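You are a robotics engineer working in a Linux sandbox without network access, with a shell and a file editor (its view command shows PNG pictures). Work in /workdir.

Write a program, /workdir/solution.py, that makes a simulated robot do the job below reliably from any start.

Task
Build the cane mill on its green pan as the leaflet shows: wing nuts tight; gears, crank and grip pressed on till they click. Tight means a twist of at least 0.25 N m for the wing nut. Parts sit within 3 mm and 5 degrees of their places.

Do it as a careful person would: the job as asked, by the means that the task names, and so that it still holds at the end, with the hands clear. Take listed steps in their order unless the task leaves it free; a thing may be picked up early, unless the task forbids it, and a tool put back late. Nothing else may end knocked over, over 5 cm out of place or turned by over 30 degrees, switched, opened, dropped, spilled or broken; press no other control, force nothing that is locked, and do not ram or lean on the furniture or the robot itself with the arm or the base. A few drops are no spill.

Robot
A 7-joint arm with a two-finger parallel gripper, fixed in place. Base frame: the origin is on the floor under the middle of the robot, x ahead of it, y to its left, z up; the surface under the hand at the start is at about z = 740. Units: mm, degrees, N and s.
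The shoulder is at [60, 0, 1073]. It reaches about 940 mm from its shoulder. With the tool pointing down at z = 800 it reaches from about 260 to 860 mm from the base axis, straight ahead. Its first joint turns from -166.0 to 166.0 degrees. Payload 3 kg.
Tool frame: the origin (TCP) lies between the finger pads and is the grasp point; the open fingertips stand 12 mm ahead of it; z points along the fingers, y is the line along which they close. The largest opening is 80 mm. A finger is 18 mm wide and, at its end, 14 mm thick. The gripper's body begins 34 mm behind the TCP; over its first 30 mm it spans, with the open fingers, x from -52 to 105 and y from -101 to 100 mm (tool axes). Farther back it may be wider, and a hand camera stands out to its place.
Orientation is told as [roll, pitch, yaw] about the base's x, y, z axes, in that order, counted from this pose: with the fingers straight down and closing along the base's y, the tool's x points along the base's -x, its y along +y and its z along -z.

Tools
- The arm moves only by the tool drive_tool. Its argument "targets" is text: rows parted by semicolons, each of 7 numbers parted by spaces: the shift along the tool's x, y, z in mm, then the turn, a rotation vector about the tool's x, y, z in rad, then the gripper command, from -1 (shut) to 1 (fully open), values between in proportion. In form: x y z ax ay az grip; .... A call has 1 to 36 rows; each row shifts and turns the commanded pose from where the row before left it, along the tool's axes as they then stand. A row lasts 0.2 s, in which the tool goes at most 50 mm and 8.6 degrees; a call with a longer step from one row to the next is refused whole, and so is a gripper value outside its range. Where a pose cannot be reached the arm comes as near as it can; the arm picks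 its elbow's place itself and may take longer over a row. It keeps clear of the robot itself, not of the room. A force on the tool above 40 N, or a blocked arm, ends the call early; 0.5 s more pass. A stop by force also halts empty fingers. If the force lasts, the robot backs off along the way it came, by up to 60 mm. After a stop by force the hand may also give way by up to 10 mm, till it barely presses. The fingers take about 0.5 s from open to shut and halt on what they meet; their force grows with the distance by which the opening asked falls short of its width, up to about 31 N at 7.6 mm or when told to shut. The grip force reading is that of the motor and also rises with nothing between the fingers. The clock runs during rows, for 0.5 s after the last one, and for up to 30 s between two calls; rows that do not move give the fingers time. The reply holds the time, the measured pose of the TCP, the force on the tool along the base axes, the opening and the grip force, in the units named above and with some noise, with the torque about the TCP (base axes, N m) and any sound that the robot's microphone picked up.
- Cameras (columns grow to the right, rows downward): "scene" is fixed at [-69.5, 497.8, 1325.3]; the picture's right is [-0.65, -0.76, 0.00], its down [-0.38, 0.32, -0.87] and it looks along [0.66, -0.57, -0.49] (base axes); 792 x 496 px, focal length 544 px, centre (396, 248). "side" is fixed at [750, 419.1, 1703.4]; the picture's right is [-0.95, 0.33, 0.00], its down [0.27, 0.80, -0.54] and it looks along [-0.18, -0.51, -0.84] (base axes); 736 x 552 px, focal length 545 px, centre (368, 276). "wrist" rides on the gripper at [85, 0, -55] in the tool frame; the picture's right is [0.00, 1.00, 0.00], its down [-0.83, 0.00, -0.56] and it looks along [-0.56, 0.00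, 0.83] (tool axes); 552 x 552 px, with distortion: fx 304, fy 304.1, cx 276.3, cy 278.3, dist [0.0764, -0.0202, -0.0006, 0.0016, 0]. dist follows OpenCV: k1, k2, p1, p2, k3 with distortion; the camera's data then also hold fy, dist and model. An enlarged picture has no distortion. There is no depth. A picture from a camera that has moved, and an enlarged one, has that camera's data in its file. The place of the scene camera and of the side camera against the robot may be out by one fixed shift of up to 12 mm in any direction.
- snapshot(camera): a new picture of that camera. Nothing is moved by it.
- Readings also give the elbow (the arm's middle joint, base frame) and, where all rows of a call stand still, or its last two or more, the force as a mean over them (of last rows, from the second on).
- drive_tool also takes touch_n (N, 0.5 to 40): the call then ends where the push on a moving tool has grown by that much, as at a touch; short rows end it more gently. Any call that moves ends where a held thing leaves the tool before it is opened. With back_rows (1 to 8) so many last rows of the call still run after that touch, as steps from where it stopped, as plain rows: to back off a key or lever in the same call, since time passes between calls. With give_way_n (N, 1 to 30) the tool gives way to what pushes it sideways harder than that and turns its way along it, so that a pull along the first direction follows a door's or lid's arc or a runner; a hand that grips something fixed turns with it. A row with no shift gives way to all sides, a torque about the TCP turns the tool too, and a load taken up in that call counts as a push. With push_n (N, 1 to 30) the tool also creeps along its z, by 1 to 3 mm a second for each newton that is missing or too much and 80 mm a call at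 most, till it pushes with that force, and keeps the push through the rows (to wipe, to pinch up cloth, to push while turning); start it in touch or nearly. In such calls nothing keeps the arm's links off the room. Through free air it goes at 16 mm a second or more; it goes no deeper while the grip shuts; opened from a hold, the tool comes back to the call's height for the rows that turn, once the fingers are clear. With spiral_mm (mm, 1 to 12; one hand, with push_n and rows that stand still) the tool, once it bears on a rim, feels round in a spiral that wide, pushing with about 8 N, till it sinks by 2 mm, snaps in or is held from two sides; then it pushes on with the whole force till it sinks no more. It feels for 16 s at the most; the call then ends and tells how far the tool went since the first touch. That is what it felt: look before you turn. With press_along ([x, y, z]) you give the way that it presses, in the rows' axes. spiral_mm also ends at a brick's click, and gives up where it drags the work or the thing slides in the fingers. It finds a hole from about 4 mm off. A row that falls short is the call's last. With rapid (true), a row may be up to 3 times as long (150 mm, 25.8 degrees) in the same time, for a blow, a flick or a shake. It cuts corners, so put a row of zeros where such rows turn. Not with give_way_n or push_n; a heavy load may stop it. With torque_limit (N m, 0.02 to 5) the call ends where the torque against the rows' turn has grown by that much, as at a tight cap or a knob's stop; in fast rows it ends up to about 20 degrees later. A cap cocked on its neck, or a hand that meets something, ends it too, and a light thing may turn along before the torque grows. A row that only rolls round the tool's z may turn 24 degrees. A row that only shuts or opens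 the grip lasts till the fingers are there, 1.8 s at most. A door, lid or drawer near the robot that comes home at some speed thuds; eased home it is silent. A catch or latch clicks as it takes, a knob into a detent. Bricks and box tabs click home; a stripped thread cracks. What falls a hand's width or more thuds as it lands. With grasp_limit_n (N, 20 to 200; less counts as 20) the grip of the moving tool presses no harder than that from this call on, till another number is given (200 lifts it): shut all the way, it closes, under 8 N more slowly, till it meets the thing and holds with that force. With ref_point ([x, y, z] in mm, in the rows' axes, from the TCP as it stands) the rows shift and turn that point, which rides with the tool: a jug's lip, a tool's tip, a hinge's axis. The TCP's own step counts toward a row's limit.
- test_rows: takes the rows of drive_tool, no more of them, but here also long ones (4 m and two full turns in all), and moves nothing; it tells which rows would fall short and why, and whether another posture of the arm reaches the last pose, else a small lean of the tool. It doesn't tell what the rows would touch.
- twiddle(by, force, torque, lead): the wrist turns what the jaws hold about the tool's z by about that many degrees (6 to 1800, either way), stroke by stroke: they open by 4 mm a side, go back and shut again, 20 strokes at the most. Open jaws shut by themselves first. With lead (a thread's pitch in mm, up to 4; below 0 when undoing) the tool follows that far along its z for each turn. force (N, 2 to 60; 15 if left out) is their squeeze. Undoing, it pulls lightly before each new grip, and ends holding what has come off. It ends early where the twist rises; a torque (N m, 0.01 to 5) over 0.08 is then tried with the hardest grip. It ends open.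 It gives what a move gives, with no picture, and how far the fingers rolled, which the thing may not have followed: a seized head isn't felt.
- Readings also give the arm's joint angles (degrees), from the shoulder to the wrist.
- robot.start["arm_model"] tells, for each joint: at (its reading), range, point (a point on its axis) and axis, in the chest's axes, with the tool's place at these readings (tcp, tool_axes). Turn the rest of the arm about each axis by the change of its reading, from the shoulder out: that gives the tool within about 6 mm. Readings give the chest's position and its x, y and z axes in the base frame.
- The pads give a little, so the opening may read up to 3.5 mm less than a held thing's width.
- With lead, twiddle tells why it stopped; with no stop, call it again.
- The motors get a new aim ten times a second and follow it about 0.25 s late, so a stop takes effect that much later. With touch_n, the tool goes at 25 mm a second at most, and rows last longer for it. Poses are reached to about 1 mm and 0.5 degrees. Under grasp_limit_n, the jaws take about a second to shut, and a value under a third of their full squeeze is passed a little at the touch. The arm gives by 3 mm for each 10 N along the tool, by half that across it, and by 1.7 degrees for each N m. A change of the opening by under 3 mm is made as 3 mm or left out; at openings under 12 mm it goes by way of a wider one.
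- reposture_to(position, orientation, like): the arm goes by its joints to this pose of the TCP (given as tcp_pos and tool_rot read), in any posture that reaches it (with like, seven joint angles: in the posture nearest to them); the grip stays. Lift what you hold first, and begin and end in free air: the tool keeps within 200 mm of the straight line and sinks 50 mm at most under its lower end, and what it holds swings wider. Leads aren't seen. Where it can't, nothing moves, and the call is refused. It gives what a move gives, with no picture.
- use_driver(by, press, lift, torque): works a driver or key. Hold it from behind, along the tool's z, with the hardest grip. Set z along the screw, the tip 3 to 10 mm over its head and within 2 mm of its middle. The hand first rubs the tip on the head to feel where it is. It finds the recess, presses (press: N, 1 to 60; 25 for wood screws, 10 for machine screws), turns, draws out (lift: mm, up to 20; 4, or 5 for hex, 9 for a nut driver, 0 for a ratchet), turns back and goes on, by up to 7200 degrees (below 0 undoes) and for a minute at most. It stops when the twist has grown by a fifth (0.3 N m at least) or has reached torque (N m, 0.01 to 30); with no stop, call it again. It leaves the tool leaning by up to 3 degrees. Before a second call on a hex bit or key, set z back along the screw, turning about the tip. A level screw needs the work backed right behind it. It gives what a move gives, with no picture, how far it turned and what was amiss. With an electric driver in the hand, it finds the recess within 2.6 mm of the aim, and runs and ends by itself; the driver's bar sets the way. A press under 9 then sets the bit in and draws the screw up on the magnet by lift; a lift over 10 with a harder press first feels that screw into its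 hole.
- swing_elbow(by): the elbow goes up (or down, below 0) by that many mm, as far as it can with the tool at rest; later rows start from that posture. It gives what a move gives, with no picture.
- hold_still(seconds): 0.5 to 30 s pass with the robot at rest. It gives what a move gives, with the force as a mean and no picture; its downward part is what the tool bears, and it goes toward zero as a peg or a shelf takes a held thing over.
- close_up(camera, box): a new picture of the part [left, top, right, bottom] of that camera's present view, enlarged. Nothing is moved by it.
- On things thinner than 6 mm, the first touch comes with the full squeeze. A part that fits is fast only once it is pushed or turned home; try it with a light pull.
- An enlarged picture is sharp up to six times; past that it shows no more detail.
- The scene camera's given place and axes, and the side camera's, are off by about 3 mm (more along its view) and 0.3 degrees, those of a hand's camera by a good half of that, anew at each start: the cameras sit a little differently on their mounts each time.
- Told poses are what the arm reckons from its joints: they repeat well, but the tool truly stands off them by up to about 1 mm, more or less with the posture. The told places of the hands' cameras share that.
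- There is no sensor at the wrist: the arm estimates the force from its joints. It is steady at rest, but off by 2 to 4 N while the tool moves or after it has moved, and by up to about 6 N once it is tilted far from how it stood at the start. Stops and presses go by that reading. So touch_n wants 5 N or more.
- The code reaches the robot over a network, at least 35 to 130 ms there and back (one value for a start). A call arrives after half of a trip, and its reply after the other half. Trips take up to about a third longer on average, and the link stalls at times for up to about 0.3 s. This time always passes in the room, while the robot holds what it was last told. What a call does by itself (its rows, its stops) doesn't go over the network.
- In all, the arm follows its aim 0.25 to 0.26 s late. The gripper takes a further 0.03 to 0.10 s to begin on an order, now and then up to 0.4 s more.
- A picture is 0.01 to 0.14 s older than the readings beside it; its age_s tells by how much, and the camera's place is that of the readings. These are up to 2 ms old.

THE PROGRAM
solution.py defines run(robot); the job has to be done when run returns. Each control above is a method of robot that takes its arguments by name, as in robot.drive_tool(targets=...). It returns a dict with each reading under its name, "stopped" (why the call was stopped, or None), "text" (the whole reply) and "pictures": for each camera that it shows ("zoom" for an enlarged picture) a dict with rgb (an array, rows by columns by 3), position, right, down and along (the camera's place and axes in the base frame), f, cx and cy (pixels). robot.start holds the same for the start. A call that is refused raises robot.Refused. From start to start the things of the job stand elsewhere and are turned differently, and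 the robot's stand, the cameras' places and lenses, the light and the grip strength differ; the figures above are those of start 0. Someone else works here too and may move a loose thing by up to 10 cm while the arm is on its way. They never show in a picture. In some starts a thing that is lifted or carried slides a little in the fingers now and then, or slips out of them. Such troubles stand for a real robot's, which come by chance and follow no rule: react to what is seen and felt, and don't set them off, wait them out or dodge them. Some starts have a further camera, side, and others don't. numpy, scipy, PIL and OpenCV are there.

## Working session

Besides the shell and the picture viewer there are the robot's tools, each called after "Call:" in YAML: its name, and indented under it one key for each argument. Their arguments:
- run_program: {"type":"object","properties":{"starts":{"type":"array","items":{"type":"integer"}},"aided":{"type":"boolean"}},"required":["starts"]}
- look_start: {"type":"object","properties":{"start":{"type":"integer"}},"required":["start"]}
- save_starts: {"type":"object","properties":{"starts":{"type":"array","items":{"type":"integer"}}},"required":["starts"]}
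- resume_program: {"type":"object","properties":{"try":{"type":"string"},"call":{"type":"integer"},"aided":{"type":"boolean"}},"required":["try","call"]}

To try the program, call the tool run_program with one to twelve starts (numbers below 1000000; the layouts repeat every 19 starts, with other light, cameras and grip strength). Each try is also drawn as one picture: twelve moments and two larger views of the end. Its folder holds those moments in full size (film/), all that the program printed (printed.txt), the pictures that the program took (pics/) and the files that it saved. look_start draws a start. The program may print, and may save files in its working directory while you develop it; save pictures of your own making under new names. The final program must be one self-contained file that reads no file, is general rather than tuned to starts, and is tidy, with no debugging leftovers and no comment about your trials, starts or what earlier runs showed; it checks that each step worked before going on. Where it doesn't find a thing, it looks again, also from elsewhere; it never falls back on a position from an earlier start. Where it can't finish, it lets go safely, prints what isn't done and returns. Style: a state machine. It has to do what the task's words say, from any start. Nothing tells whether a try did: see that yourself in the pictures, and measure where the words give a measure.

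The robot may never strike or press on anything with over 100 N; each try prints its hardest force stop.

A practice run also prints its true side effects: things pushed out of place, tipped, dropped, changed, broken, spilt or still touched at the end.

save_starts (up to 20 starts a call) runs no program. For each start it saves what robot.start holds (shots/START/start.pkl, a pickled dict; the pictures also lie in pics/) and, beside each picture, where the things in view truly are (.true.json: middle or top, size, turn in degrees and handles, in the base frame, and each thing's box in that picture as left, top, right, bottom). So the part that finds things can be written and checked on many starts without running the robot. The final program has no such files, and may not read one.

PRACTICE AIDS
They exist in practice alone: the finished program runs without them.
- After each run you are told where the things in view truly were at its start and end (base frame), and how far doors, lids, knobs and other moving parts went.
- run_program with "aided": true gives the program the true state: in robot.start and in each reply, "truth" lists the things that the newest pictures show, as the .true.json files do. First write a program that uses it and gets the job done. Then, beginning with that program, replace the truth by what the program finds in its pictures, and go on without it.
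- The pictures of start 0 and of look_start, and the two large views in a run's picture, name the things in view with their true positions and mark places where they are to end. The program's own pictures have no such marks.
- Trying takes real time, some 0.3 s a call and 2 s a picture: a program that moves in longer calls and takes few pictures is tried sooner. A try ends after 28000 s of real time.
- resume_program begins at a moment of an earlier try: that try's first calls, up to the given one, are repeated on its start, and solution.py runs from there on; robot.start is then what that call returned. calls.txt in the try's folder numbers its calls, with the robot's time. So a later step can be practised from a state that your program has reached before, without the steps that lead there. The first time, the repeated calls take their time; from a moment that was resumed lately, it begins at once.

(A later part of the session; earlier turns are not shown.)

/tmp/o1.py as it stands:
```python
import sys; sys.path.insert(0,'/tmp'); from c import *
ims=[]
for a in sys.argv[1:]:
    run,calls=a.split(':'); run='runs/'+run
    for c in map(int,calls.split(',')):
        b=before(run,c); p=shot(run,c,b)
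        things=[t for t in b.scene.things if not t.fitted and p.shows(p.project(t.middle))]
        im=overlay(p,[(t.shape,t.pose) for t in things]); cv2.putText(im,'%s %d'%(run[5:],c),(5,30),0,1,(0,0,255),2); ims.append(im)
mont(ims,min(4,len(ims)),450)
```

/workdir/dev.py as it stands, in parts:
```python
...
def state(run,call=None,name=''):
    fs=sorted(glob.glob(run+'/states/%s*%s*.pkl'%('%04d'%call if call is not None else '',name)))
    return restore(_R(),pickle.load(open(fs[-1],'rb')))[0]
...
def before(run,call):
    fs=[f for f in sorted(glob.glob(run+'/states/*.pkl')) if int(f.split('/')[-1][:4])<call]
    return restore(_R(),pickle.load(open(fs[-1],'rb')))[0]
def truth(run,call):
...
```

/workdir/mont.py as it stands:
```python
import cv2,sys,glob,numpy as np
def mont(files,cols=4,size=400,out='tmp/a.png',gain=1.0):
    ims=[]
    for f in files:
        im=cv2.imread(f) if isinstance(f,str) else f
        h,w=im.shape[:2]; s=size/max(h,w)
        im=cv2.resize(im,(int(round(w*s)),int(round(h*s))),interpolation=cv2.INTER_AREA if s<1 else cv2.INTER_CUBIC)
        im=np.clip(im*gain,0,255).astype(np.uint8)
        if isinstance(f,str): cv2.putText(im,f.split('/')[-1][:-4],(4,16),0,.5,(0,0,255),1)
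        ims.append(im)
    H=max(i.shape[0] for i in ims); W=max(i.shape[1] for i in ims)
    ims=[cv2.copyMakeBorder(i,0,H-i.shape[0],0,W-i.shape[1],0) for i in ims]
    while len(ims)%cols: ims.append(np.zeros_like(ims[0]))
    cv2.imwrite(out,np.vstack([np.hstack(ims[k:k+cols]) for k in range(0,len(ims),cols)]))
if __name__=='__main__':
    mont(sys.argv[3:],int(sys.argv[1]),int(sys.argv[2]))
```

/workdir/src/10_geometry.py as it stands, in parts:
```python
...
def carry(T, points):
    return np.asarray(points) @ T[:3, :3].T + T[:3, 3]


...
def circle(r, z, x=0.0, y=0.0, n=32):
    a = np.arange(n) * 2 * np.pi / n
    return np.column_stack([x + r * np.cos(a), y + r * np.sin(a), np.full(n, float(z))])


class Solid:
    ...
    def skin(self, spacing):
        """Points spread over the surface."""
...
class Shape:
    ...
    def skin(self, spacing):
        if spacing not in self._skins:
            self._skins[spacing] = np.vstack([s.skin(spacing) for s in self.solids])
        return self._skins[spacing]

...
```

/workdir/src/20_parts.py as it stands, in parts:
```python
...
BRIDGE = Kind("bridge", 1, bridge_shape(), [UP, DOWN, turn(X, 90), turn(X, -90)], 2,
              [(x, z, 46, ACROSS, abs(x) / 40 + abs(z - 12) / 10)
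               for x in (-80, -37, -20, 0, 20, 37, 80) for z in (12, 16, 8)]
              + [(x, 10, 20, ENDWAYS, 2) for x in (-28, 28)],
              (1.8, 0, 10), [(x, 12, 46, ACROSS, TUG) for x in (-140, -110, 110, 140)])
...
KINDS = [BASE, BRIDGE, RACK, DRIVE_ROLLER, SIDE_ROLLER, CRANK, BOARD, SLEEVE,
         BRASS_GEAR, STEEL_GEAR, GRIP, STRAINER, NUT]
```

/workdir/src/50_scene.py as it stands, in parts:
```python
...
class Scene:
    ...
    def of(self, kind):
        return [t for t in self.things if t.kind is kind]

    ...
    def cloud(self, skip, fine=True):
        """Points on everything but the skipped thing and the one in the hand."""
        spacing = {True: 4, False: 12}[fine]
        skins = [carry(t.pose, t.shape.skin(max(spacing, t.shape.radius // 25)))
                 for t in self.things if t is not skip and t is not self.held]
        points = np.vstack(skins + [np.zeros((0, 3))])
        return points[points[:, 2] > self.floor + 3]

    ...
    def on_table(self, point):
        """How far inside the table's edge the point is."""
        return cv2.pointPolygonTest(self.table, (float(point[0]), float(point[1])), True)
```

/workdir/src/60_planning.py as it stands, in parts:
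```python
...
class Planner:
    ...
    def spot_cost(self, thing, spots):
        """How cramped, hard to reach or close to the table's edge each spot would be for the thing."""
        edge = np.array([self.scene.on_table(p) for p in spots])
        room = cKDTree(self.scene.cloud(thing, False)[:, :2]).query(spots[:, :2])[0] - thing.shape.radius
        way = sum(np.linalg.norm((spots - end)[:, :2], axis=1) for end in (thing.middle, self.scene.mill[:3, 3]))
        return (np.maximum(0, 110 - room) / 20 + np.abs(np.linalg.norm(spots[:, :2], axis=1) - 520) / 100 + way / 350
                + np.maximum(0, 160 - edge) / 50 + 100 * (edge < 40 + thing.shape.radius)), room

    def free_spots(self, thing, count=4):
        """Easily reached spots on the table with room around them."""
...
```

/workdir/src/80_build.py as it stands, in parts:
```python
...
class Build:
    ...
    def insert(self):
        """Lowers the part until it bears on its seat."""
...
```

Call:
run_program:
  starts: [50,51,52,53,54,55,56,57]
  aided: true

```text
start 50: the program ran to its end; ended at 1155 s after 735 calls; force stops 0; side effects: none; picture: runs/032_start50/film.png
truly, at the start (base frame, mm): side roller middle [889.0, 326.0, 810.0], turned -139.0 degrees; side roller middle [574.0, 154.0, 768.0], turned -63.0 degrees; drive roller middle [777.0, -96.0, 822.0], turned 48.0 degrees; spacer sleeve middle [520.0, 259.0, 796.0], turned -66.0 degrees; spacer sleeve middle [548.0, 207.0, 800.0], turned -79.0 degrees; mill bridge middle [489.0, -423.0, 750.0], turned -99.0 degrees; juice strainer middle [772.0, 65.0, 756.0], turned -36.0 degrees; wing nut middle [632.0, 260.0, 751.0], turned 99.0 degrees; wing nut middle [499.0, 388.0, 751.0], turned 175.0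 degrees; brass gear middle [753.0, -535.0, 754.0], turned -29.0 degrees; steel gear middle [687.0, -372.0, 752.0], turned 174.0 degrees; steel gear middle [393.0, -99.0, 752.0], turned 176.0 degrees; mill crank middle [741.0, -268.0, 752.0], turned 25.0 degrees; crank grip middle [627.0, -547.0, 754.0], turned 151.0 degrees; peg board middle [536.0, 223.0, 754.0], turned -65.0 degrees
truly, at the end (base frame, mm): side roller middle [632.0, -106.0, 852.0], turned -3.0 degrees; side roller middle [632.0, 6.0, 852.0], turned -89.0 degrees; drive roller middle [632.0, -50.0, 865.0], turned -161.0 degrees; spacer sleeve middle [632.0, 75.0, 828.0], turned 144.0 degrees; spacer sleeve middle [632.0, -176.0, 828.0], turned -26.0 degrees; mill bridge middle [632.0, -50.0, 886.0], turned 90.0 degrees; juice strainer middle [562.0, -50.0, 786.0], turned -44.0 degrees; wing nut middle [632.0, -175.0, 907.0], turned -57.0 degrees; wing nut middle [632.0, 75.0, 907.0], turned -27.0 degrees; brass gear middle [632.0, -51.0, 911.0], turned -156.0 degrees; steel gear middle [632.0, -106.0, 910.0], turned 172.0 degrees; steel gear middle [632.0, 6.0, 910.0], turned 144.0 degrees; mill crank middle [633.0, -105.0, 947.0], turned -90.0 degrees; crank grip middle [633.0, -161.0, 966.0], turned -51.0 degrees
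Done.

start 51: the program ran to its end; ended at 1056 s after 687 calls; force stops 0; side effects: none; picture: runs/032_start51/film.png
truly, at the start (base frame, mm): side roller middle [818.0, 457.0, 810.0], turned -128.0 degrees; side roller middle [764.0, 403.0, 767.0], turned -90.0 degrees; drive roller middle [367.0, 283.0, 822.0], turned 29.0 degrees; spacer sleeve middle [469.0, 442.0, 796.0], turned -108.0 degrees; spacer sleeve middle [445.0, 366.0, 796.0], turned -108.0 degrees; mill bridge middle [615.0, -293.0, 750.0], turned -89.0 degrees; juice strainer middle [391.0, 107.0, 756.0], turned 113.0 degrees; wing nut middle [734.0, 271.0, 751.0], turned 15.0 degrees; wing nut middle [447.0, 533.0, 751.0], turned 148.0 degrees; brass gear middle [713.0, -134.0, 754.0], turned -176.0 degrees; steel gear middle [706.0, 97.0, 752.0], turned 21.0 degrees; steel gear middle [443.0, -224.0, 752.0], turned -32.0 degrees; mill crank middle [545.0, -305.0, 752.0], turned -87.0 degrees; crank grip middle [786.0, -207.0, 754.0], turned -175.0 degrees; peg board middle [457.0, 404.0, 754.0], turned -108.0 degrees; roller rack middle [638.0, 423.0, 749.0], turned -90.0 degrees
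truly, at the end (base frame, mm): side roller middle [582.0, 44.0, 852.0], turned -12.0 degrees; side roller middle [582.0, 156.0, 852.0], turned 108.0 degrees; drive roller middle [582.0, 100.0, 865.0], turned -59.0 degrees; spacer sleeve middle [582.0, -25.0, 828.0], turned -15.0 degrees; spacer sleeve middle [582.0, 225.0, 828.0], turned -80.0 degrees; mill bridge middle [582.0, 100.0, 886.0], turned 90.0 degrees; juice strainer middle [511.0, 100.0, 786.0], turned 103.0 degrees; wing nut middle [582.0, -25.0, 907.0], turned -127.0 degrees; wing nut middle [582.0, 225.0, 907.0], turned 176.0 degrees; brass gear middle [582.0, 100.0, 911.0], turned 105.0 degrees; steel gear middle [582.0, 45.0, 910.0], turned 140.0 degrees; steel gear middle [582.0, 157.0, 910.0], turned 106.0 degrees; mill crank middle [583.0, 45.0, 947.0], turned -90.0 degrees; crank grip middle [583.0, -11.0, 967.0], turned 17.0 degrees
Done.

start 52: the program ran to its end; ended at 861 s after 542 calls; force stops 1, the hardest at 40 N; side effects: trapiche bridge on the floor; picture: runs/032_start52/film.png
truly, at the start (base frame, mm): side roller middle [718.0, 429.0, 767.0], turned 175.0 degrees; side roller middle [848.0, 217.0, 810.0], turned 19.0 degrees; drive roller middle [562.0, 126.0, 767.0], turned 82.0 degrees; spacer sleeve middle [554.0, 323.0, 796.0], turned -104.0 degrees; spacer sleeve middle [535.0, 245.0, 796.0], turned -104.0 degrees; mill bridge middle [704.0, -519.0, 750.0], turned -92.0 degrees; juice strainer middle [743.0, -54.0, 756.0], turned -6.0 degrees; wing nut middle [486.0, 16.0, 751.0], turned -79.0 degrees; wing nut middle [472.0, 125.0, 751.0], turned -77.0 degrees; brass gear middle [396.0, -362.0, 754.0], turned -25.0 degrees; steel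 gear middle [780.0, -136.0, 752.0], turned 99.0 degrees; steel gear middle [566.0, -504.0, 752.0], turned 110.0 degrees; mill crank middle [461.0, -103.0, 752.0], turned -98.0 degrees; crank grip middle [828.0, -439.0, 754.0], turned 89.0 degrees; peg board middle [545.0, 284.0, 754.0], turned -104.0 degrees
truly, at the end (base frame, mm): side roller middle [632.0, -44.0, 852.0], turned -161.0 degrees; side roller middle [632.0, -156.0, 852.0], turned 141.0 degrees; drive roller middle [632.0, -100.0, 865.0], turned -2.0 degrees; spacer sleeve middle [631.0, -225.0, 828.0], turned -37.0 degrees; spacer sleeve middle [632.0, 25.0, 828.0], turned 111.0 degrees; mill bridge middle [11.0, 538.0, 10.0], turned -28.0 degrees; juice strainer middle [561.0, -100.0, 786.0], turned -11.0 degrees; wing nut middle [486.0, 16.0, 751.0], turned -79.0 degrees; wing nut middle [472.0, 125.0, 751.0], turned -77.0 degrees; brass gear middle [396.0, -362.0, 754.0], turned -25.0 degrees; steel gear middle [780.0, -136.0, 752.0], turned 99.0 degrees; steel gear middle [566.0, -504.0, 752.0], turned 110.0 degrees; mill crank middle [461.0, -103.0, 752.0], turned -98.0 degrees; crank grip middle [392.0, -543.0, 754.0], turned -173.0 degrees
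Not done: bridge, wing nut, wing nut, brass gear, steel gear, steel gear, crank, grip

start 53: the program ran to its end; ended at 1053 s after 720 calls; force stops 0; side effects: none; picture: runs/032_start53/film.png
truly, at the start (base frame, mm): side roller middle [846.0, 211.0, 810.0], turned -157.0 degrees; side roller middle [729.0, 60.0, 810.0], turned -12.0 degrees; drive roller middle [411.0, 124.0, 822.0], turned -108.0 degrees; spacer sleeve middle [500.0, 275.0, 796.0], turned -84.0 degrees; spacer sleeve middle [509.0, 196.0, 796.0], turned -84.0 degrees; mill bridge middle [716.0, -413.0, 750.0], turned -80.0 degrees; juice strainer middle [348.0, -95.0, 756.0], turned 100.0 degrees; wing nut middle [768.0, 129.0, 751.0], turned -176.0 degrees; wing nut middle [686.0, -25.0, 751.0], turned -112.0 degrees; brass gear middle [405.0, -273.0, 754.0], turned 54.0 degrees; steel gear middle [449.0, -448.0, 752.0], turned -55.0 degrees; steel gear middle [584.0, -492.0, 752.0], turned 149.0 degrees; mill crank middle [589.0, -339.0, 752.0], turned 107.0 degrees; crank grip middle [400.0, -559.0, 754.0], turned 155.0 degrees
truly, at the end (base frame, mm): side roller middle [582.0, -156.0, 852.0], turned -36.0 degrees; side roller middle [582.0, -44.0, 852.0], turned -4.0 degrees; drive roller middle [582.0, -101.0, 865.0], turned -130.0 degrees; spacer sleeve middle [581.0, -225.0, 828.0], turned 101.0 degrees; spacer sleeve middle [582.0, 25.0, 828.0], turned -11.0 degrees; mill bridge middle [582.0, -100.0, 886.0], turned 90.0 degrees; juice strainer middle [510.0, -100.0, 786.0], turned 109.0 degrees; wing nut middle [582.0, -225.0, 907.0], turned 29.0 degrees; wing nut middle [582.0, 25.0, 907.0], turned -121.0 degrees; brass gear middle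 [582.0, -101.0, 911.0], turned 40.0 degrees; steel gear middle [582.0, -44.0, 910.0], turned -89.0 degrees; steel gear middle [582.0, -156.0, 910.0], turned -57.0 degrees; mill crank middle [583.0, -155.0, 946.0], turned -89.0 degrees; crank grip middle [583.0, -212.0, 966.0], turned -73.0 degrees
Done.

start 54: the program ran to its end; ended at 734 s after 437 calls; force stops 0; side effects: trapiche bridge on the floor; picture: runs/032_start54/film.png
truly, at the start (base frame, mm): side roller middle [123.0, 685.0, 810.0], turned -62.0 degrees; side roller middle [201.0, 633.0, 810.0], turned 25.0 degrees; drive roller middle [449.0, 732.0, 822.0], turned 81.0 degrees; spacer sleeve middle [187.0, 754.0, 796.0], turned -47.0 degrees; spacer sleeve middle [242.0, 696.0, 796.0], turned -47.0 degrees; mill bridge middle [749.0, 373.0, 750.0], turned -40.0 degrees; juice strainer middle [223.0, 465.0, 756.0], turned 91.0 degrees; wing nut middle [241.0, 550.0, 751.0], turned -150.0 degrees; wing nut middle [61.0, 780.0, 751.0], turned 4.0 degrees; brass gear middle [742.0, 191.0, 754.0], turned 114.0 degrees; steel gear middle [293.0, 397.0, 752.0], turned 87.0 degrees; steel gear middle [600.0, 99.0, 752.0], turned -6.0 degrees; mill crank middle [551.0, 613.0, 752.0], turned 160.0 degrees; crank grip middle [434.0, 215.0, 754.0], turned 5.0 degrees
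truly, at the end (base frame, mm): side roller middle [522.0, 442.0, 852.0], turned 33.0 degrees; side roller middle [443.0, 522.0, 852.0], turned 124.0 degrees; drive roller middle [482.0, 482.0, 865.0], turned -99.0 degrees; spacer sleeve middle [570.0, 394.0, 828.0], turned 60.0 degrees; spacer sleeve middle [394.0, 571.0, 828.0], turned 12.0 degrees; mill bridge middle [-246.0, 227.0, 10.0], turned -164.0 degrees; juice strainer middle [432.0, 432.0, 786.0], turned 9.0 degrees; wing nut middle [241.0, 550.0, 751.0], turned -150.0 degrees; wing nut middle [61.0, 780.0, 751.0], turned 4.0 degrees; brass gear middle [742.0, 191.0, 754.0], turned 114.0 degrees; steel gear middle [293.0, 397.0, 752.0], turned 87.0 degrees; steel gear middle [600.0, 99.0, 752.0], turned -6.0 degrees; mill crank middle [551.0, 613.0, 752.0], turned 160.0 degrees; crank grip middle [434.0, 215.0, 754.0], turned 5.0 degrees
Not done: bridge, wing nut, wing nut, brass gear, steel gear, steel gear, crank, grip

start 55: the program ran to its end; ended at 1088 s after 726 calls; force stops 0; side effects: none; picture: runs/032_start55/film.png
truly, at the start (base frame, mm): side roller middle [874.0, 323.0, 767.0], turned 90.0 degrees; side roller middle [759.0, 301.0, 767.0], turned 54.0 degrees; drive roller middle [355.0, 130.0, 822.0], turned -97.0 degrees; spacer sleeve middle [516.0, 329.0, 796.0], turned -82.0 degrees; spacer sleeve middle [527.0, 250.0, 796.0], turned -82.0 degrees; mill bridge middle [651.0, -435.0, 750.0], turned -48.0 degrees; juice strainer middle [438.0, 349.0, 756.0], turned -64.0 degrees; wing nut middle [504.0, 468.0, 751.0], turned 138.0 degrees; wing nut middle [715.0, 194.0, 751.0], turned -12.0 degrees; brass gear middle [473.0, -438.0, 754.0],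 turned -36.0 degrees; steel gear middle [434.0, 66.0, 752.0], turned -179.0 degrees; steel gear middle [678.0, 76.0, 752.0], turned -116.0 degrees; mill crank middle [393.0, -144.0, 752.0], turned 144.0 degrees; crank grip middle [624.0, -223.0, 754.0], turned -111.0 degrees
truly, at the end (base frame, mm): side roller middle [582.0, -56.0, 852.0], turned -127.0 degrees; side roller middle [582.0, 56.0, 852.0], turned 40.0 degrees; drive roller middle [582.0, -1.0, 865.0], turned -132.0 degrees; spacer sleeve middle [582.0, -125.0, 828.0], turned 142.0 degrees; spacer sleeve middle [582.0, 125.0, 828.0], turned 139.0 degrees; mill bridge middle [582.0, 0.0, 886.0], turned -90.0 degrees; juice strainer middle [511.0, 0.0, 786.0], turned 74.0 degrees; wing nut middle [582.0, 125.0, 907.0], turned 137.0 degrees; wing nut middle [582.0, -125.0, 907.0], turned -127.0 degrees; brass gear middle [583.0, -1.0, 911.0], turned 7.0 degrees; steel gear middle [582.0, 56.0, 910.0], turned -122.0 degrees; steel gear middle [581.0, -56.0, 910.0], turned 172.0 degrees; mill crank middle [582.0, -55.0, 947.0], turned -90.0 degrees; crank grip middle [582.0, -112.0, 966.0], turned -32.0 degrees
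Done.

start 56: the program ran to its end; ended at 977 s after 656 calls; force stops 0; side effects: none; picture: runs/032_start56/film.png
truly, at the start (base frame, mm): side roller middle [769.0, 212.0, 767.0], turned -72.0 degrees; side roller middle [732.0, 274.0, 810.0], turned -6.0 degrees; drive roller middle [550.0, 31.0, 822.0], turned 28.0 degrees; spacer sleeve middle [553.0, 221.0, 796.0], turned -79.0 degrees; spacer sleeve middle [568.0, 142.0, 796.0], turned -79.0 degrees; mill bridge middle [724.0, -459.0, 750.0], turned -108.0 degrees; juice strainer middle [458.0, 186.0, 756.0], turned 114.0 degrees; wing nut middle [418.0, -248.0, 751.0], turned 146.0 degrees; wing nut middle [409.0, -79.0, 751.0], turned -30.0 degrees; brass gear middle [354.0, -384.0, 754.0], turned 164.0 degrees; steel gear middle [711.0, -196.0, 752.0], turned 92.0 degrees; steel gear middle [499.0, -586.0, 752.0], turned -119.0 degrees; mill crank middle [597.0, -472.0, 752.0], turned 94.0 degrees; crank grip middle [388.0, -601.0, 754.0], turned 31.0 degrees
truly, at the end (base frame, mm): side roller middle [582.0, -256.0, 852.0], turned -72.0 degrees; side roller middle [582.0, -144.0, 852.0], turned 25.0 degrees; drive roller middle [582.0, -200.0, 865.0], turned -93.0 degrees; spacer sleeve middle [582.0, -325.0, 828.0], turned 97.0 degrees; spacer sleeve middle [582.0, -75.0, 828.0], turned -94.0 degrees; mill bridge middle [582.0, -200.0, 886.0], turned 90.0 degrees; juice strainer middle [511.0, -200.0, 786.0], turned 78.0 degrees; wing nut middle [582.0, -75.0, 907.0], turned 104.0 degrees; wing nut middle [582.0, -325.0, 907.0], turned -110.0 degrees; brass gear middle [582.0, -200.0, 911.0], turned 105.0 degrees; steel gear middle [583.0, -144.0, 910.0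], turned 44.0 degrees; steel gear middle [582.0, -256.0, 910.0], turned 173.0 degrees; mill crank middle [582.0, -255.0, 947.0], turned -91.0 degrees; crank grip middle [581.0, -311.0, 967.0], turned -92.0 degrees; peg board middle [561.0, 182.0, 754.0], turned -79.0 degrees
Done.

start 57: the program ran to its end; ended at 1030 s after 736 calls; force stops 0; side effects: none; picture: runs/032_start57/film.png
truly, at the start (base frame, mm): side roller middle [791.0, 204.0, 810.0], turned -142.0 degrees; side roller middle [760.0, -29.0, 810.0], turned -33.0 degrees; drive roller middle [717.0, 63.0, 822.0], turned 119.0 degrees; spacer sleeve middle [606.0, 293.0, 796.0], turned -78.0 degrees; spacer sleeve middle [622.0, 215.0, 796.0], turned -78.0 degrees; mill bridge middle [701.0, -474.0, 750.0], turned -97.0 degrees; juice strainer middle [443.0, 120.0, 756.0], turned -113.0 degrees; wing nut middle [404.0, 269.0, 751.0], turned -48.0 degrees; wing nut middle [464.0, -109.0, 751.0], turned -134.0 degrees; brass gear middle [420.0, -386.0, 754.0], turned -168.0 degrees; steel gear middle [412.0, -490.0, 752.0], turned 95.0 degrees; steel gear middle [558.0, -641.0, 752.0], turned -70.0 degrees; mill crank middle [480.0, -239.0, 752.0], turned 108.0 degrees; crank grip middle [596.0, -458.0, 754.0], turned -101.0 degrees
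truly, at the end (base frame, mm): side roller middle [632.0, -156.0, 852.0], turned -12.0 degrees; side roller middle [632.0, -44.0, 852.0], turned 38.0 degrees; drive roller middle [632.0, -101.0, 865.0], turned -108.0 degrees; spacer sleeve middle [632.0, -225.0, 828.0], turned -76.0 degrees; spacer sleeve middle [632.0, 26.0, 828.0], turned 124.0 degrees; mill bridge middle [632.0, -100.0, 886.0], turned 90.0 degrees; juice strainer middle [560.0, -101.0, 786.0], turned -130.0 degrees; wing nut middle [632.0, -225.0, 907.0], turned 120.0 degrees; wing nut middle [632.0, 25.0, 907.0], turned -156.0 degrees; brass gear middle [632.0, -101.0, 911.0], turned 172.0 degrees; steel gear middle [633.0, -44.0, 910.0], turned -24.0 degrees; steel gear middle [632.0, -156.0, 910.0], turned 106.0 degrees; mill crank middle [632.0, -155.0, 946.0], turned -90.0 degrees; crank grip middle [632.0, -212.0, 966.0], turned -94.0 degrees
Done.
```

```bash
cd /workdir && for s in 52 54; do echo == $s; awk '/STATE choose bridge/{f=1} f' runs/032_start$s/log.txt | head -34 | cut -c1-260; done
```

```text
== 52
[339 532s] STATE choose bridge
[342 536s]   confirm bridge 0.54 0 [ 2.2 15.6 -0.8] 0.13
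[348 544s]   posture True [-51.8  30.4  10.9  92.5  -2.6  53.9 -41.3] [-43.   29.8   0.3  92.5   4.   54.  -45. ] (np.float64(1.3841637531530222), 0.20000000000000004)
[350 545s]   scrutinised bridge 0.53 0.53 (np.float64(0.13576597724688394), 0.11034687427129668)
[350 545s]   move 13.29 False grasp at [0.8 0.  5.1] w 46 tilt [14.9] at [ 705.  -465.1  751.3]
[350 545s] STATE approach bridge
[351 552s]   posture True [-17.9  59.8 -21.9  68.7   8.   46.7  58.8] [-30.9  57.5  -2.5  68.4 -14.6  47.4  69.4] (np.float64(0.706605907066564), 0.23294536377222638)
[354 554s]   confirm bridge 0.69 0 [ 0.6 -0.5 -0.7] 0.04
[354 554s] STATE grasp bridge
[357 559s]   at grasp None [-0.   0.3 -0.3] [1.  0.6 1.6]
[358 560s]   width 45.8 46 37.1 [0.1 0.3 2.7]
[358 560s] STATE lift bridge
[360 563s]   held 0.73 [ 0.1  4.  -0.2] [0.1 0.  0.1]
[360 563s] STATE carry bridge
[362 578s]   posture True [-18.9  11.7  58.4 136.7  79.   85.7  37.8] [ 34.4   6.5   3.6 136.4  84.1  93.9  36.7] (np.float64(0.39526258936807496), 0.27101999162315976)
[364 581s]   carried False False tilt [90.7] 45.8 stopped in row 4: the force on the tool passed its limit at 40 N (the readings are from after the stop); the commanded pose is now the measured one
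[365 581s]   held 0.69 [-0.2  0.1  0.1] [0.  0.  0.1]
[365 581s] STATE carry bridge
[367 584s]   carried True False tilt [91.2] 45.8 None
[367 584s] STATE set_down bridge
[368 584s]   held 0.71 [ 0.  -0.2 -0.1] [0.  0.3 0.1]
[370 587s]   set down None -3.13 [-1.3 -3.6  2.2]
[370 587s] STATE leave bridge
[372 589s] STATE choose bridge
[374 591s]   confirm bridge 0.05 0 [-0.2 -2.2  0. ] 0.47
[375 594s]   posture True [ 57.4  -6.3  21.  145.5  -4.5  39.2  81.8] [ 78.   -5.6   0.2 145.2  -7.7  39.6  84. ] (np.float64(1.073112939875372), 0.2940138865374092)
[377 595s]   confirm bridge 0.04 0 [-0.7  1.2 -0. ] 0.38
[377 595s] STATE search bridge
[378 598s]   posture True [ 64.5  -7.1 -16.  126.1  33.2  71.4  64.9] [ 48.5  -6.7  -0.5 126.   35.   72.3  63.6] (np.float64(1.1322116876324326), 3.719541004903214e-14)
[381 603s]   posture True [ 26.4 -24.4 -22.7 129.7  -7.7  85.1   8.2] [ -0.  -22.3   0.  129.9  -0.   84.4   0. ] (np.float64(1.0919536289607892), 0.07164927083252191)
[384 608s]   posture True [-22.9 -20.9 -23.3 126.9  -8.   84.6   1.7] [-49.4 -19.    0.1 126.9  -1.1  84.   -5.1] (np.float64(1.0268935645872883), 0.16763270708722336)
[387 614s]   posture True [  0.2 -26.8  41.8 126.4  15.8  86.7  -9.7] [ 49.4 -18.9  -0.  126.9   1.1  84.    5.1] (np.float64(0.8778646045970523), 0.3071488741794093)
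[390 619s]   posture True [ 12.5 -25.9 -32.  128.9 -12.1  85.7   8.9] [-25.  -21.5   0.  129.2  -0.6  84.3  -2.8] (np.float64(0.4784527460812067), 0.1488841877380741)
[393 624s]   posture True [ -0.4 -23.5  21.8 129.2   7.9  84.8  -4.5] [ 25.  -21.4  -0.  129.1   0.6  84.3   2.8] (np.float64(0.46720756014738973), 0.26355918170378745)
== 54
[229 342s] STATE choose bridge
[231 345s]   confirm bridge 0.83 0 [ 1.4 -0.4  0.4] 0.12
[232 345s]   move 4.94 True grasp at [37.  0. 19.] w 46 tilt [0.2] at [748.9 373.  750.9]
[232 345s] STATE approach bridge
[233 348s]   posture True [  39.3   59.   -13.2   63.7   13.3   58.3 -114.6] [  31.    58.1    0.    63.8    0.1   57.9 -109.1] (np.float64(0.8922666854403293), 0.2321705101868967)
[236 351s]   confirm bridge 0.52 0 [ 2.7 11.9  0.3] 0.17
[236 351s] STATE choose bridge
[238 354s]   confirm bridge 0.47 0 [-6.7  5.3  0.1] 0.04
[244 362s]   posture True [ 47.6  24.3 -20.2 103.9  11.1  48.3  -7.5] [ 29.3  23.1   0.  103.8   0.1  48.   -0.7] (np.float64(0.6232138969541448), 0.3605550008177832)
[246 363s]   scrutinised bridge 0.49 0.49 (np.float64(0.0660453587157511), 0.027430529477383905)
[246 363s]   move 4.83 True grasp at [37.  0. 19.] w 46 tilt [0.2] at [744.6 390.5 750.8]
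[246 363s] STATE approach bridge
[247 370s]   posture True [  22.    56.9   17.4   60.7  -16.2   64.4 -101.7] [  32.2   55.3    0.    61.4    0.1   63.2 -108. ] (np.float64(1.0659197531597455), 0.32021421982651443)
[251 373s]   confirm bridge 0.6 0 [ 3.6 -3.   0.2] 0.06
[251 373s] STATE grasp bridge
[254 378s]   at grasp None [-0.2  0.2 -0. ] [ 1.9 -2.  -0.6]
[255 380s]   width 45.8 46 34.3 [-0.4 -2.1 -0.6]
[255 380s] STATE lift bridge
[257 382s]   held 0.62 [-0.3 -0.3  0. ] [0.  0.1 0.1]
[257 382s] STATE carry bridge
[259 400s]   carried True True tilt [0.4] 45.8 None
[259 400s] STATE align bridge
[260 400s]   held 0.61 [-0.1 -0.   0. ] [ 0.  -0.1  0. ]
[263 406s]   hover [ 2.2 -2.1 -1.4] [-0.3  0.2 -0.7]
[263 406s] STATE insert bridge
[265 409s]   held 0.6 [-0.2  0.4  8.2] [-0.1 11.9  0.1]
[265 409s]   inserted stopped in row 8:  0.84 67.58 11.95 [ 1.5 -0.4 -0.9] [0.2 0.4 0. ] []
[265 409s] STATE free_part bridge
[266 413s] STATE align bridge
[267 413s]   held 0.6 [ 0.2 -0.2  0. ] [-0.  0.  0.]
[270 420s]   hover [ 0.4 -1.3 -1.3] [ 0.4 -0.1  0.3]
[270 420s] STATE insert bridge
[272 421s]   held 0.62 [ 0.4 -0.3  4.7] [ 0.1  7.  -0. ]
[272 421s]   inserted stopped in row 6:  2.22 69.23 7.23 [-1.4  0.2 -1.5] [-0.  -0.   0.1] []
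```

View /workdir/runs/032_start54/film.png

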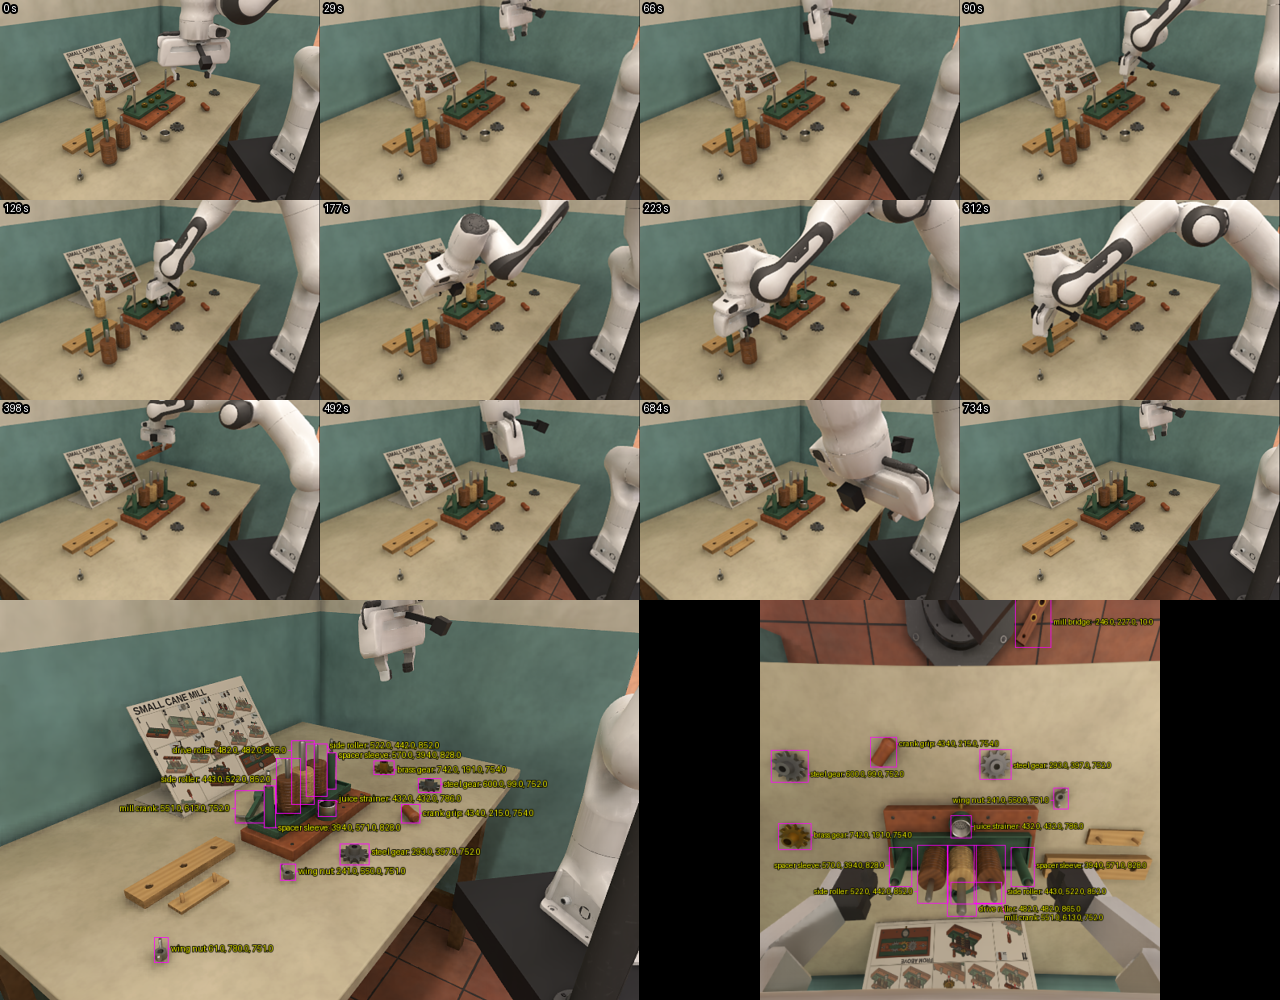

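```bash
cd /workdir && awk '/^\[272 /{f=1} f' runs/032_start54/log.txt | grep -v posture | head -44 | cut -c1-200; cat > /tmp/t1.py <<'EOF'
import sys; sys.path.insert(0,'/tmp'); from c import *
for run,cs in (('runs/032_start52',(342,350,354)),('runs/032_start54',(231,236,238,246,251))):
    for c in cs:
        print(run,c,[(x['centre'],x['yaw']) for x in truth(run,c) if 'bridge' in x['name']], before(run,c).scene.of(BRIDGE)[0].middle)
EOF
python3 /tmp/t1.py; python3 /tmp/o1.py 032_start52:342,354 032_start54:236,251; sed -n 80,140p dev.py
```

```text
[272 421s]   held 0.62 [ 0.4 -0.3  4.7] [ 0.1  7.  -0. ]
[272 421s]   inserted stopped in row 6:  2.22 69.23 7.23 [-1.4  0.2 -1.5] [-0.  -0.   0.1] []
[272 421s] STATE free_part bridge
[273 441s]   spiral None
[273 441s] STATE insert bridge
[275 443s]   held 0.39 [ 2.7 -2.5  3.6] [ 0.  -4.6  0.3]
[275 443s]   inserted stopped in row 3:  4.64 68.24 3.58 [-1.2 -1.5 -0.4] [ 0.2 -0.1  0. ] []
[275 443s] STATE free_part bridge
[276 447s] STATE align bridge
[277 447s]   held 0.51 [ 0.4  0.1 -0.1] [0.3 6.9 1.5]
[278 451s] STATE carry bridge
[281 460s]   carried True False tilt [21.2] 46.0 None
[281 460s] STATE set_down bridge
[282 460s]   held 0.51 [ 0.1 -0.4  0.1] [-0.1  0.  -0.1]
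[284 465s]   set down stopped in row 6:  1.42 [-0.1 -1.1  1.5]
[284 465s] STATE leave bridge
[286 467s] STATE choose bridge
[288 470s]   confirm bridge 0.05 0 [-3.6 -0.6  0. ] 2.0
[290 472s]   confirm bridge 0.06 0 [ 1.2 -0.8  0. ] 1.44
[290 472s] STATE search bridge
[340 565s] missing ['bridge']
[340 565s] STATE choose bridge
[340 565s] STATE search bridge
[388 649s] missing ['bridge']
[388 649s] STATE choose bridge
[388 649s] STATE search bridge
[435 732s] missing ['bridge']
[435 732s] STATE choose bridge
[435 732s] STATE give_up bridge
[435 732s] STATE finish bridge
runs/032_start52 342 [([704.0, -519.0, 750.0], -92.0)] [ 702.82 -481.08  753.45]
runs/032_start52 350 [([704.0, -519.0, 750.0], -92.0)] [ 702.82 -481.08  753.45]
runs/032_start52 354 [([704.0, -519.0, 750.0], -92.0)] [ 705.03 -465.08  751.32]
runs/032_start54 231 [([749.0, 373.0, 750.0], -40.0)] [747.47 373.43 750.49]
runs/032_start54 236 [([704.0, 425.0, 750.0], -40.0)] [748.9  373.03 750.88]
runs/032_start54 238 [([704.0, 425.0, 750.0], -40.0)] [751.58 384.93 751.13]
runs/032_start54 246 [([704.0, 425.0, 750.0], -40.0)] [751.58 384.93 751.13]
runs/032_start54 251 [([704.0, 425.0, 750.0], -40.0)] [744.58 390.52 750.75]
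    return p
def before(run,call):
    fs=[f for f in sorted(glob.glob(run+'/states/*.pkl')) if int(f.split('/')[-1][:4])<call]
    return restore(_R(),pickle.load(open(fs[-1],'rb')))[0]
def truth(run,call):
    f=open(run+'/truth.pkl','rb'); out=None
    try:
        while 1:
            n,t=pickle.load(f)
            if n>call: break
            out=t
    except EOFError: pass
    return out if isinstance(out,list) else out.get('things',out)
```

View /workdir/tmp/a.png

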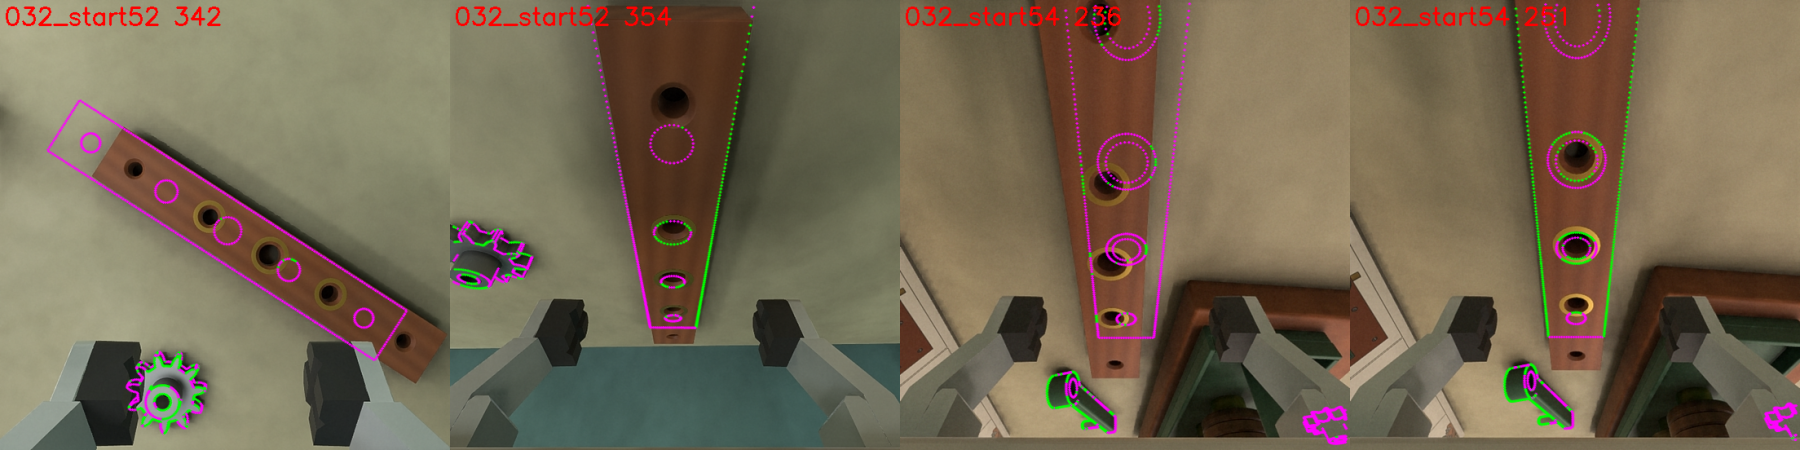

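```bash
cd /workdir && grep -n 'recognise bridge' runs/032_start52/log.txt; cat > /tmp/t1.py <<'EOF'
import sys; sys.path.insert(0,'/tmp'); from c import *
def plan(b,extra=()):
    im=np.full((700,700,3),255,np.uint8)
    px=lambda p:np.round(np.column_stack([350-np.asarray(p)[:,1]*.33,520-np.asarray(p)[:,0]*.33])).astype(np.int32)
    cv2.polylines(im,[px(b.scene.table[:,0])],True,(0,150,0),1)
    for q in px(b.scene.cloud(None,False)): cv2.circle(im,tuple(map(int,q)),1,(0,0,0),-1)
    cv2.circle(im,(350,520),5,(255,0,0),-1)
    for pts,col in extra:
        for q in px(pts): cv2.circle(im,tuple(map(int,q)),2,col,-1)
    return im
if __name__=='__main__':
  ims=[]
  for run,c in (('runs/032_start52',367),('runs/032_start54',281)):
    b=state(run,c,'set_down'); t=b.thing
    sp=np.array(b.planner.free_spots(t)); print(sp,b.planner.spot_cost(t,sp),[b.scene.on_table(p) for p in sp],b.place[:3,3])
    ims.append(plan(b,[(sp,(0,0,255)),(carry(b.place,t.shape.skin(12)),(255,0,255))]))
  mont(ims,2,700)
EOF
cp /tmp/t1.py /tmp/plan.py; python3 /tmp/t1.py
```

```text
21:[26 38s]   recognise bridge 1.36 0.88 [ 700. -520.  750.] 0.88
22:[27 38s]   recognise bridge 0.6 0.19 [ 713. -456.  750.] 0.65
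35:[44 69s]   recognise bridge 1.24 0.76 [ 704. -524.  750.] 0.53
53:[67 107s]   recognise bridge 0.85 0.85 [543. -76. 750.] 0.03
57:[72 113s]   recognise bridge 1.19 0.72 [ 701. -518.  750.] 0.68
58:[73 113s]   recognise bridge 0.96 0.56 [ 699. -577.  750.] 0.51
[[275.56 440.99 740.49]
 [276.4  329.4  740.49]
 [339.15 542.75 740.49]
 [188.11 516.83 740.49]] (array([104.83, 106.25, 106.67, 107.57]), array([128.66, 100.04, 128.1 , 238.64])) [11.717572390148066, 13.516619724715218, 3.9731921039992275, -78.10212387246018] [282.39 434.15 885.23]
[[ -36.27  518.73  740.64]
 [   0.    400.    740.64]
 [-151.6   528.69  740.64]
 [-184.68  644.05  740.64]] (array([105.77, 107.86, 108.02, 108.63]), array([105.74, 107.46, 158.18, 104.8 ])) [31.078051695391853, -26.55732845833072, -43.96869817945663, 13.237945487320452] [-36.27 518.73 740.44]
```

View /workdir/tmp/a.png

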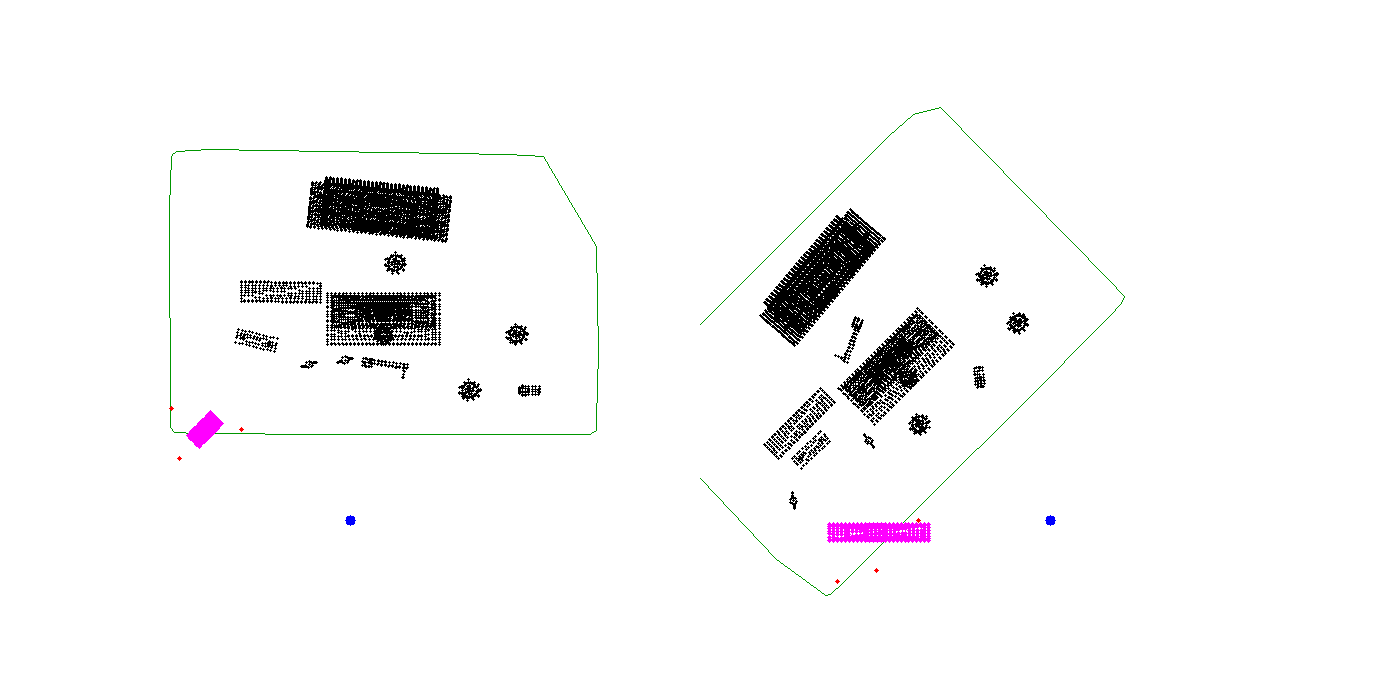

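```bash
cd /workdir && grep -n 'puzzled\|doubt' runs/032_start52/log.txt | head; cat > /tmp/t1.py <<'EOF'
import sys; sys.path.insert(0,'/tmp'); from c import *
for k in KINDS:
    if not k.pinches: continue
    print(k.name, round(k.shape.radius), np.ptp(k.shape.corners,axis=0))
    for i,r in enumerate(k.rests):
        print('   ',i,[(lean,round(carry(T,k.centre)[2]-carry(r,k.centre)[2])) for rest,T,lean in k.landings if rest is r and lean])
EOF
python3 /tmp/t1.py; grep -h 'STATE set_down' runs/0[23]*/log.txt | awk '{$1="";$2="";print}' | sort | uniq -c
```

```text
48:[58 83s]   doubt 5 [516.3 126.7 755. ]
49:[60 99s]   doubt 1 [597.5  95.  755. ]
51:[63 101s]   doubt 5 [756.6 -58.5 755. ]
55:[68 107s]   doubt 1 [ 704.5 -420.2  755. ]
59:[79 125s]   puzzled bridge 0.55 [ 702.8 -481.1  753.5] 179.79 3 [ 705.6 -474.5  740.1]
bridge 152 [299.8  45.8  19.6]
    0 [(15, 6), (30, 10), (45, 13), (15, 6), (30, 10), (45, 13), (15, 38), (30, 74), (45, 103), (60, 125), (75, 138), (15, 38), (30, 74), (45, 103), (60, 125), (75, 138)]
    1 [(15, 6), (30, 10), (45, 13), (15, 6), (30, 10), (45, 13), (15, 38), (30, 74), (45, 103), (60, 125), (75, 138), (15, 38), (30, 74), (45, 103), (60, 125), (75, 138)]
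    2 [(15, 38), (30, 72), (45, 99), (60, 118), (15, 38), (30, 72), (45, 99), (60, 118)]
    3 [(15, 38), (30, 72), (45, 99), (60, 118), (15, 38), (30, 72), (45, 99), (60, 118)]
drive roller 83 [ 54.  54. 165.]
    0 []
    1 [(15, 5), (30, 26), (45, 46), (60, 60), (75, 68), (15, 13), (30, 24), (45, 31), (60, 34), (75, 40)]
side roller 70 [ 54.  54. 140.]
    0 []
    1 [(15, 7), (30, 16), (45, 32), (60, 44), (75, 51), (15, 11), (30, 20), (45, 25), (60, 28), (75, 32)]
crank 72 [136.5  30.   42. ]
    0 [(15, 4), (30, 6), (45, 8), (15, 4), (30, 6), (45, 8), (15, 19), (30, 36), (45, 49), (60, 59), (75, 64), (15, 16), (30, 30), (45, 42), (60, 50)]
    1 [(15, 3), (30, 9), (45, 15), (60, 19), (15, 2), (15, 18), (30, 35), (45, 48), (60, 57), (15, 12), (30, 24), (45, 34), (60, 42), (75, 48)]
    2 [(15, 2), (15, 3), (30, 9), (45, 15), (60, 19), (15, 18), (30, 35), (45, 48), (60, 57), (15, 12), (30, 24), (45, 34), (60, 42), (75, 48)]
sleeve 49 [22. 22. 96.]
    0 []
    1 [(15, 12), (30, 23), (45, 31), (60, 36), (15, 12), (30, 23), (45, 31), (60, 36)]
brass gear 35 [62.01 62.64 28.  ]
    0 [(15, 8), (30, 14), (45, 20), (60, 23), (15, 8), (30, 14), (45, 20), (60, 23), (15, 8), (30, 15), (45, 20), (60, 23), (15, 8), (30, 14), (45, 19), (60, 22)]
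    1 [(15, 3), (15, 3), (15, 3), (15, 3)]
    2 [(15, 0), (30, 2), (45, 4), (60, 6), (75, 7), (15, 0), (30, 2), (45, 4), (60, 6), (75, 7), (15, 5), (30, 7), (45, 8)]
    3 []
steel gear 34 [62.01 62.64 25.  ]
    0 [(15, 8), (30, 14), (45, 20), (60, 23), (15, 8), (30, 14), (45, 20), (60, 23), (15, 8), (30, 15), (45, 20), (60, 23), (15, 8), (30, 14), (45, 19), (60, 22)]
    1 [(15, 3), (30, 4), (45, 7), (60, 12), (75, 15), (15, 3), (30, 4), (45, 7), (60, 12), (75, 15), (15, 3), (30, 4), (45, 7), (60, 12), (75, 15), (15, 3), (30, 4), (45, 6), (60, 11), (75, 14)]
    2 [(15, 0), (30, 2), (45, 4), (60, 6), (75, 7), (15, 0), (30, 2), (45, 4), (60, 6), (75, 7), (15, 5), (30, 7), (45, 8)]
    3 []
grip 32 [29.8 29.8 58. ]
    0 []
    1 [(15, 4), (30, 7), (45, 11), (60, 13), (15, 7), (30, 13), (45, 17)]
    2 []
strainer 26 [42. 42. 32.]
    0 [(15, 5), (30, 8), (45, 10), (15, 5), (30, 8), (45, 10), (15, 5), (30, 8), (45, 10), (15, 5), (30, 8), (45, 10)]
    1 [(15, 4), (30, 7), (15, 2)]
    2 [(15, 5), (30, 8), (15, 5), (30, 8), (15, 5), (30, 8), (15, 5), (30, 8)]
wing nut 25 [48.6 20.  22.5]
    0 [(15, 2), (30, 4), (15, 2), (30, 4), (15, 2), (30, 4), (45, 6), (60, 10), (75, 14), (15, 2), (30, 4), (45, 6), (60, 10), (75, 14)]
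    1 [(15, 2), (30, 4), (15, 5), (30, 9), (45, 12), (60, 13), (15, 5), (30, 9), (45, 12), (60, 13)]
    2 [(15, 2)]
    3 [(15, 2), (30, 4), (45, 6), (15, 2), (15, 5), (30, 9), (45, 12), (60, 14)]
    4 [(15, 2), (30, 4), (45, 6), (15, 2), (15, 5), (30, 9), (45, 12), (60, 14)]
    5 [(15, 5), (30, 9), (45, 11), (15, 5), (30, 9), (45, 11)]
      3   STATE set_down bridge
     38   STATE set_down crank
     23   STATE set_down grip
     23   STATE set_down side roller
      2   STATE set_down sleeve
      3   STATE set_down steel gear
      3   STATE set_down strainer
      6   STATE set_down wing nut
```

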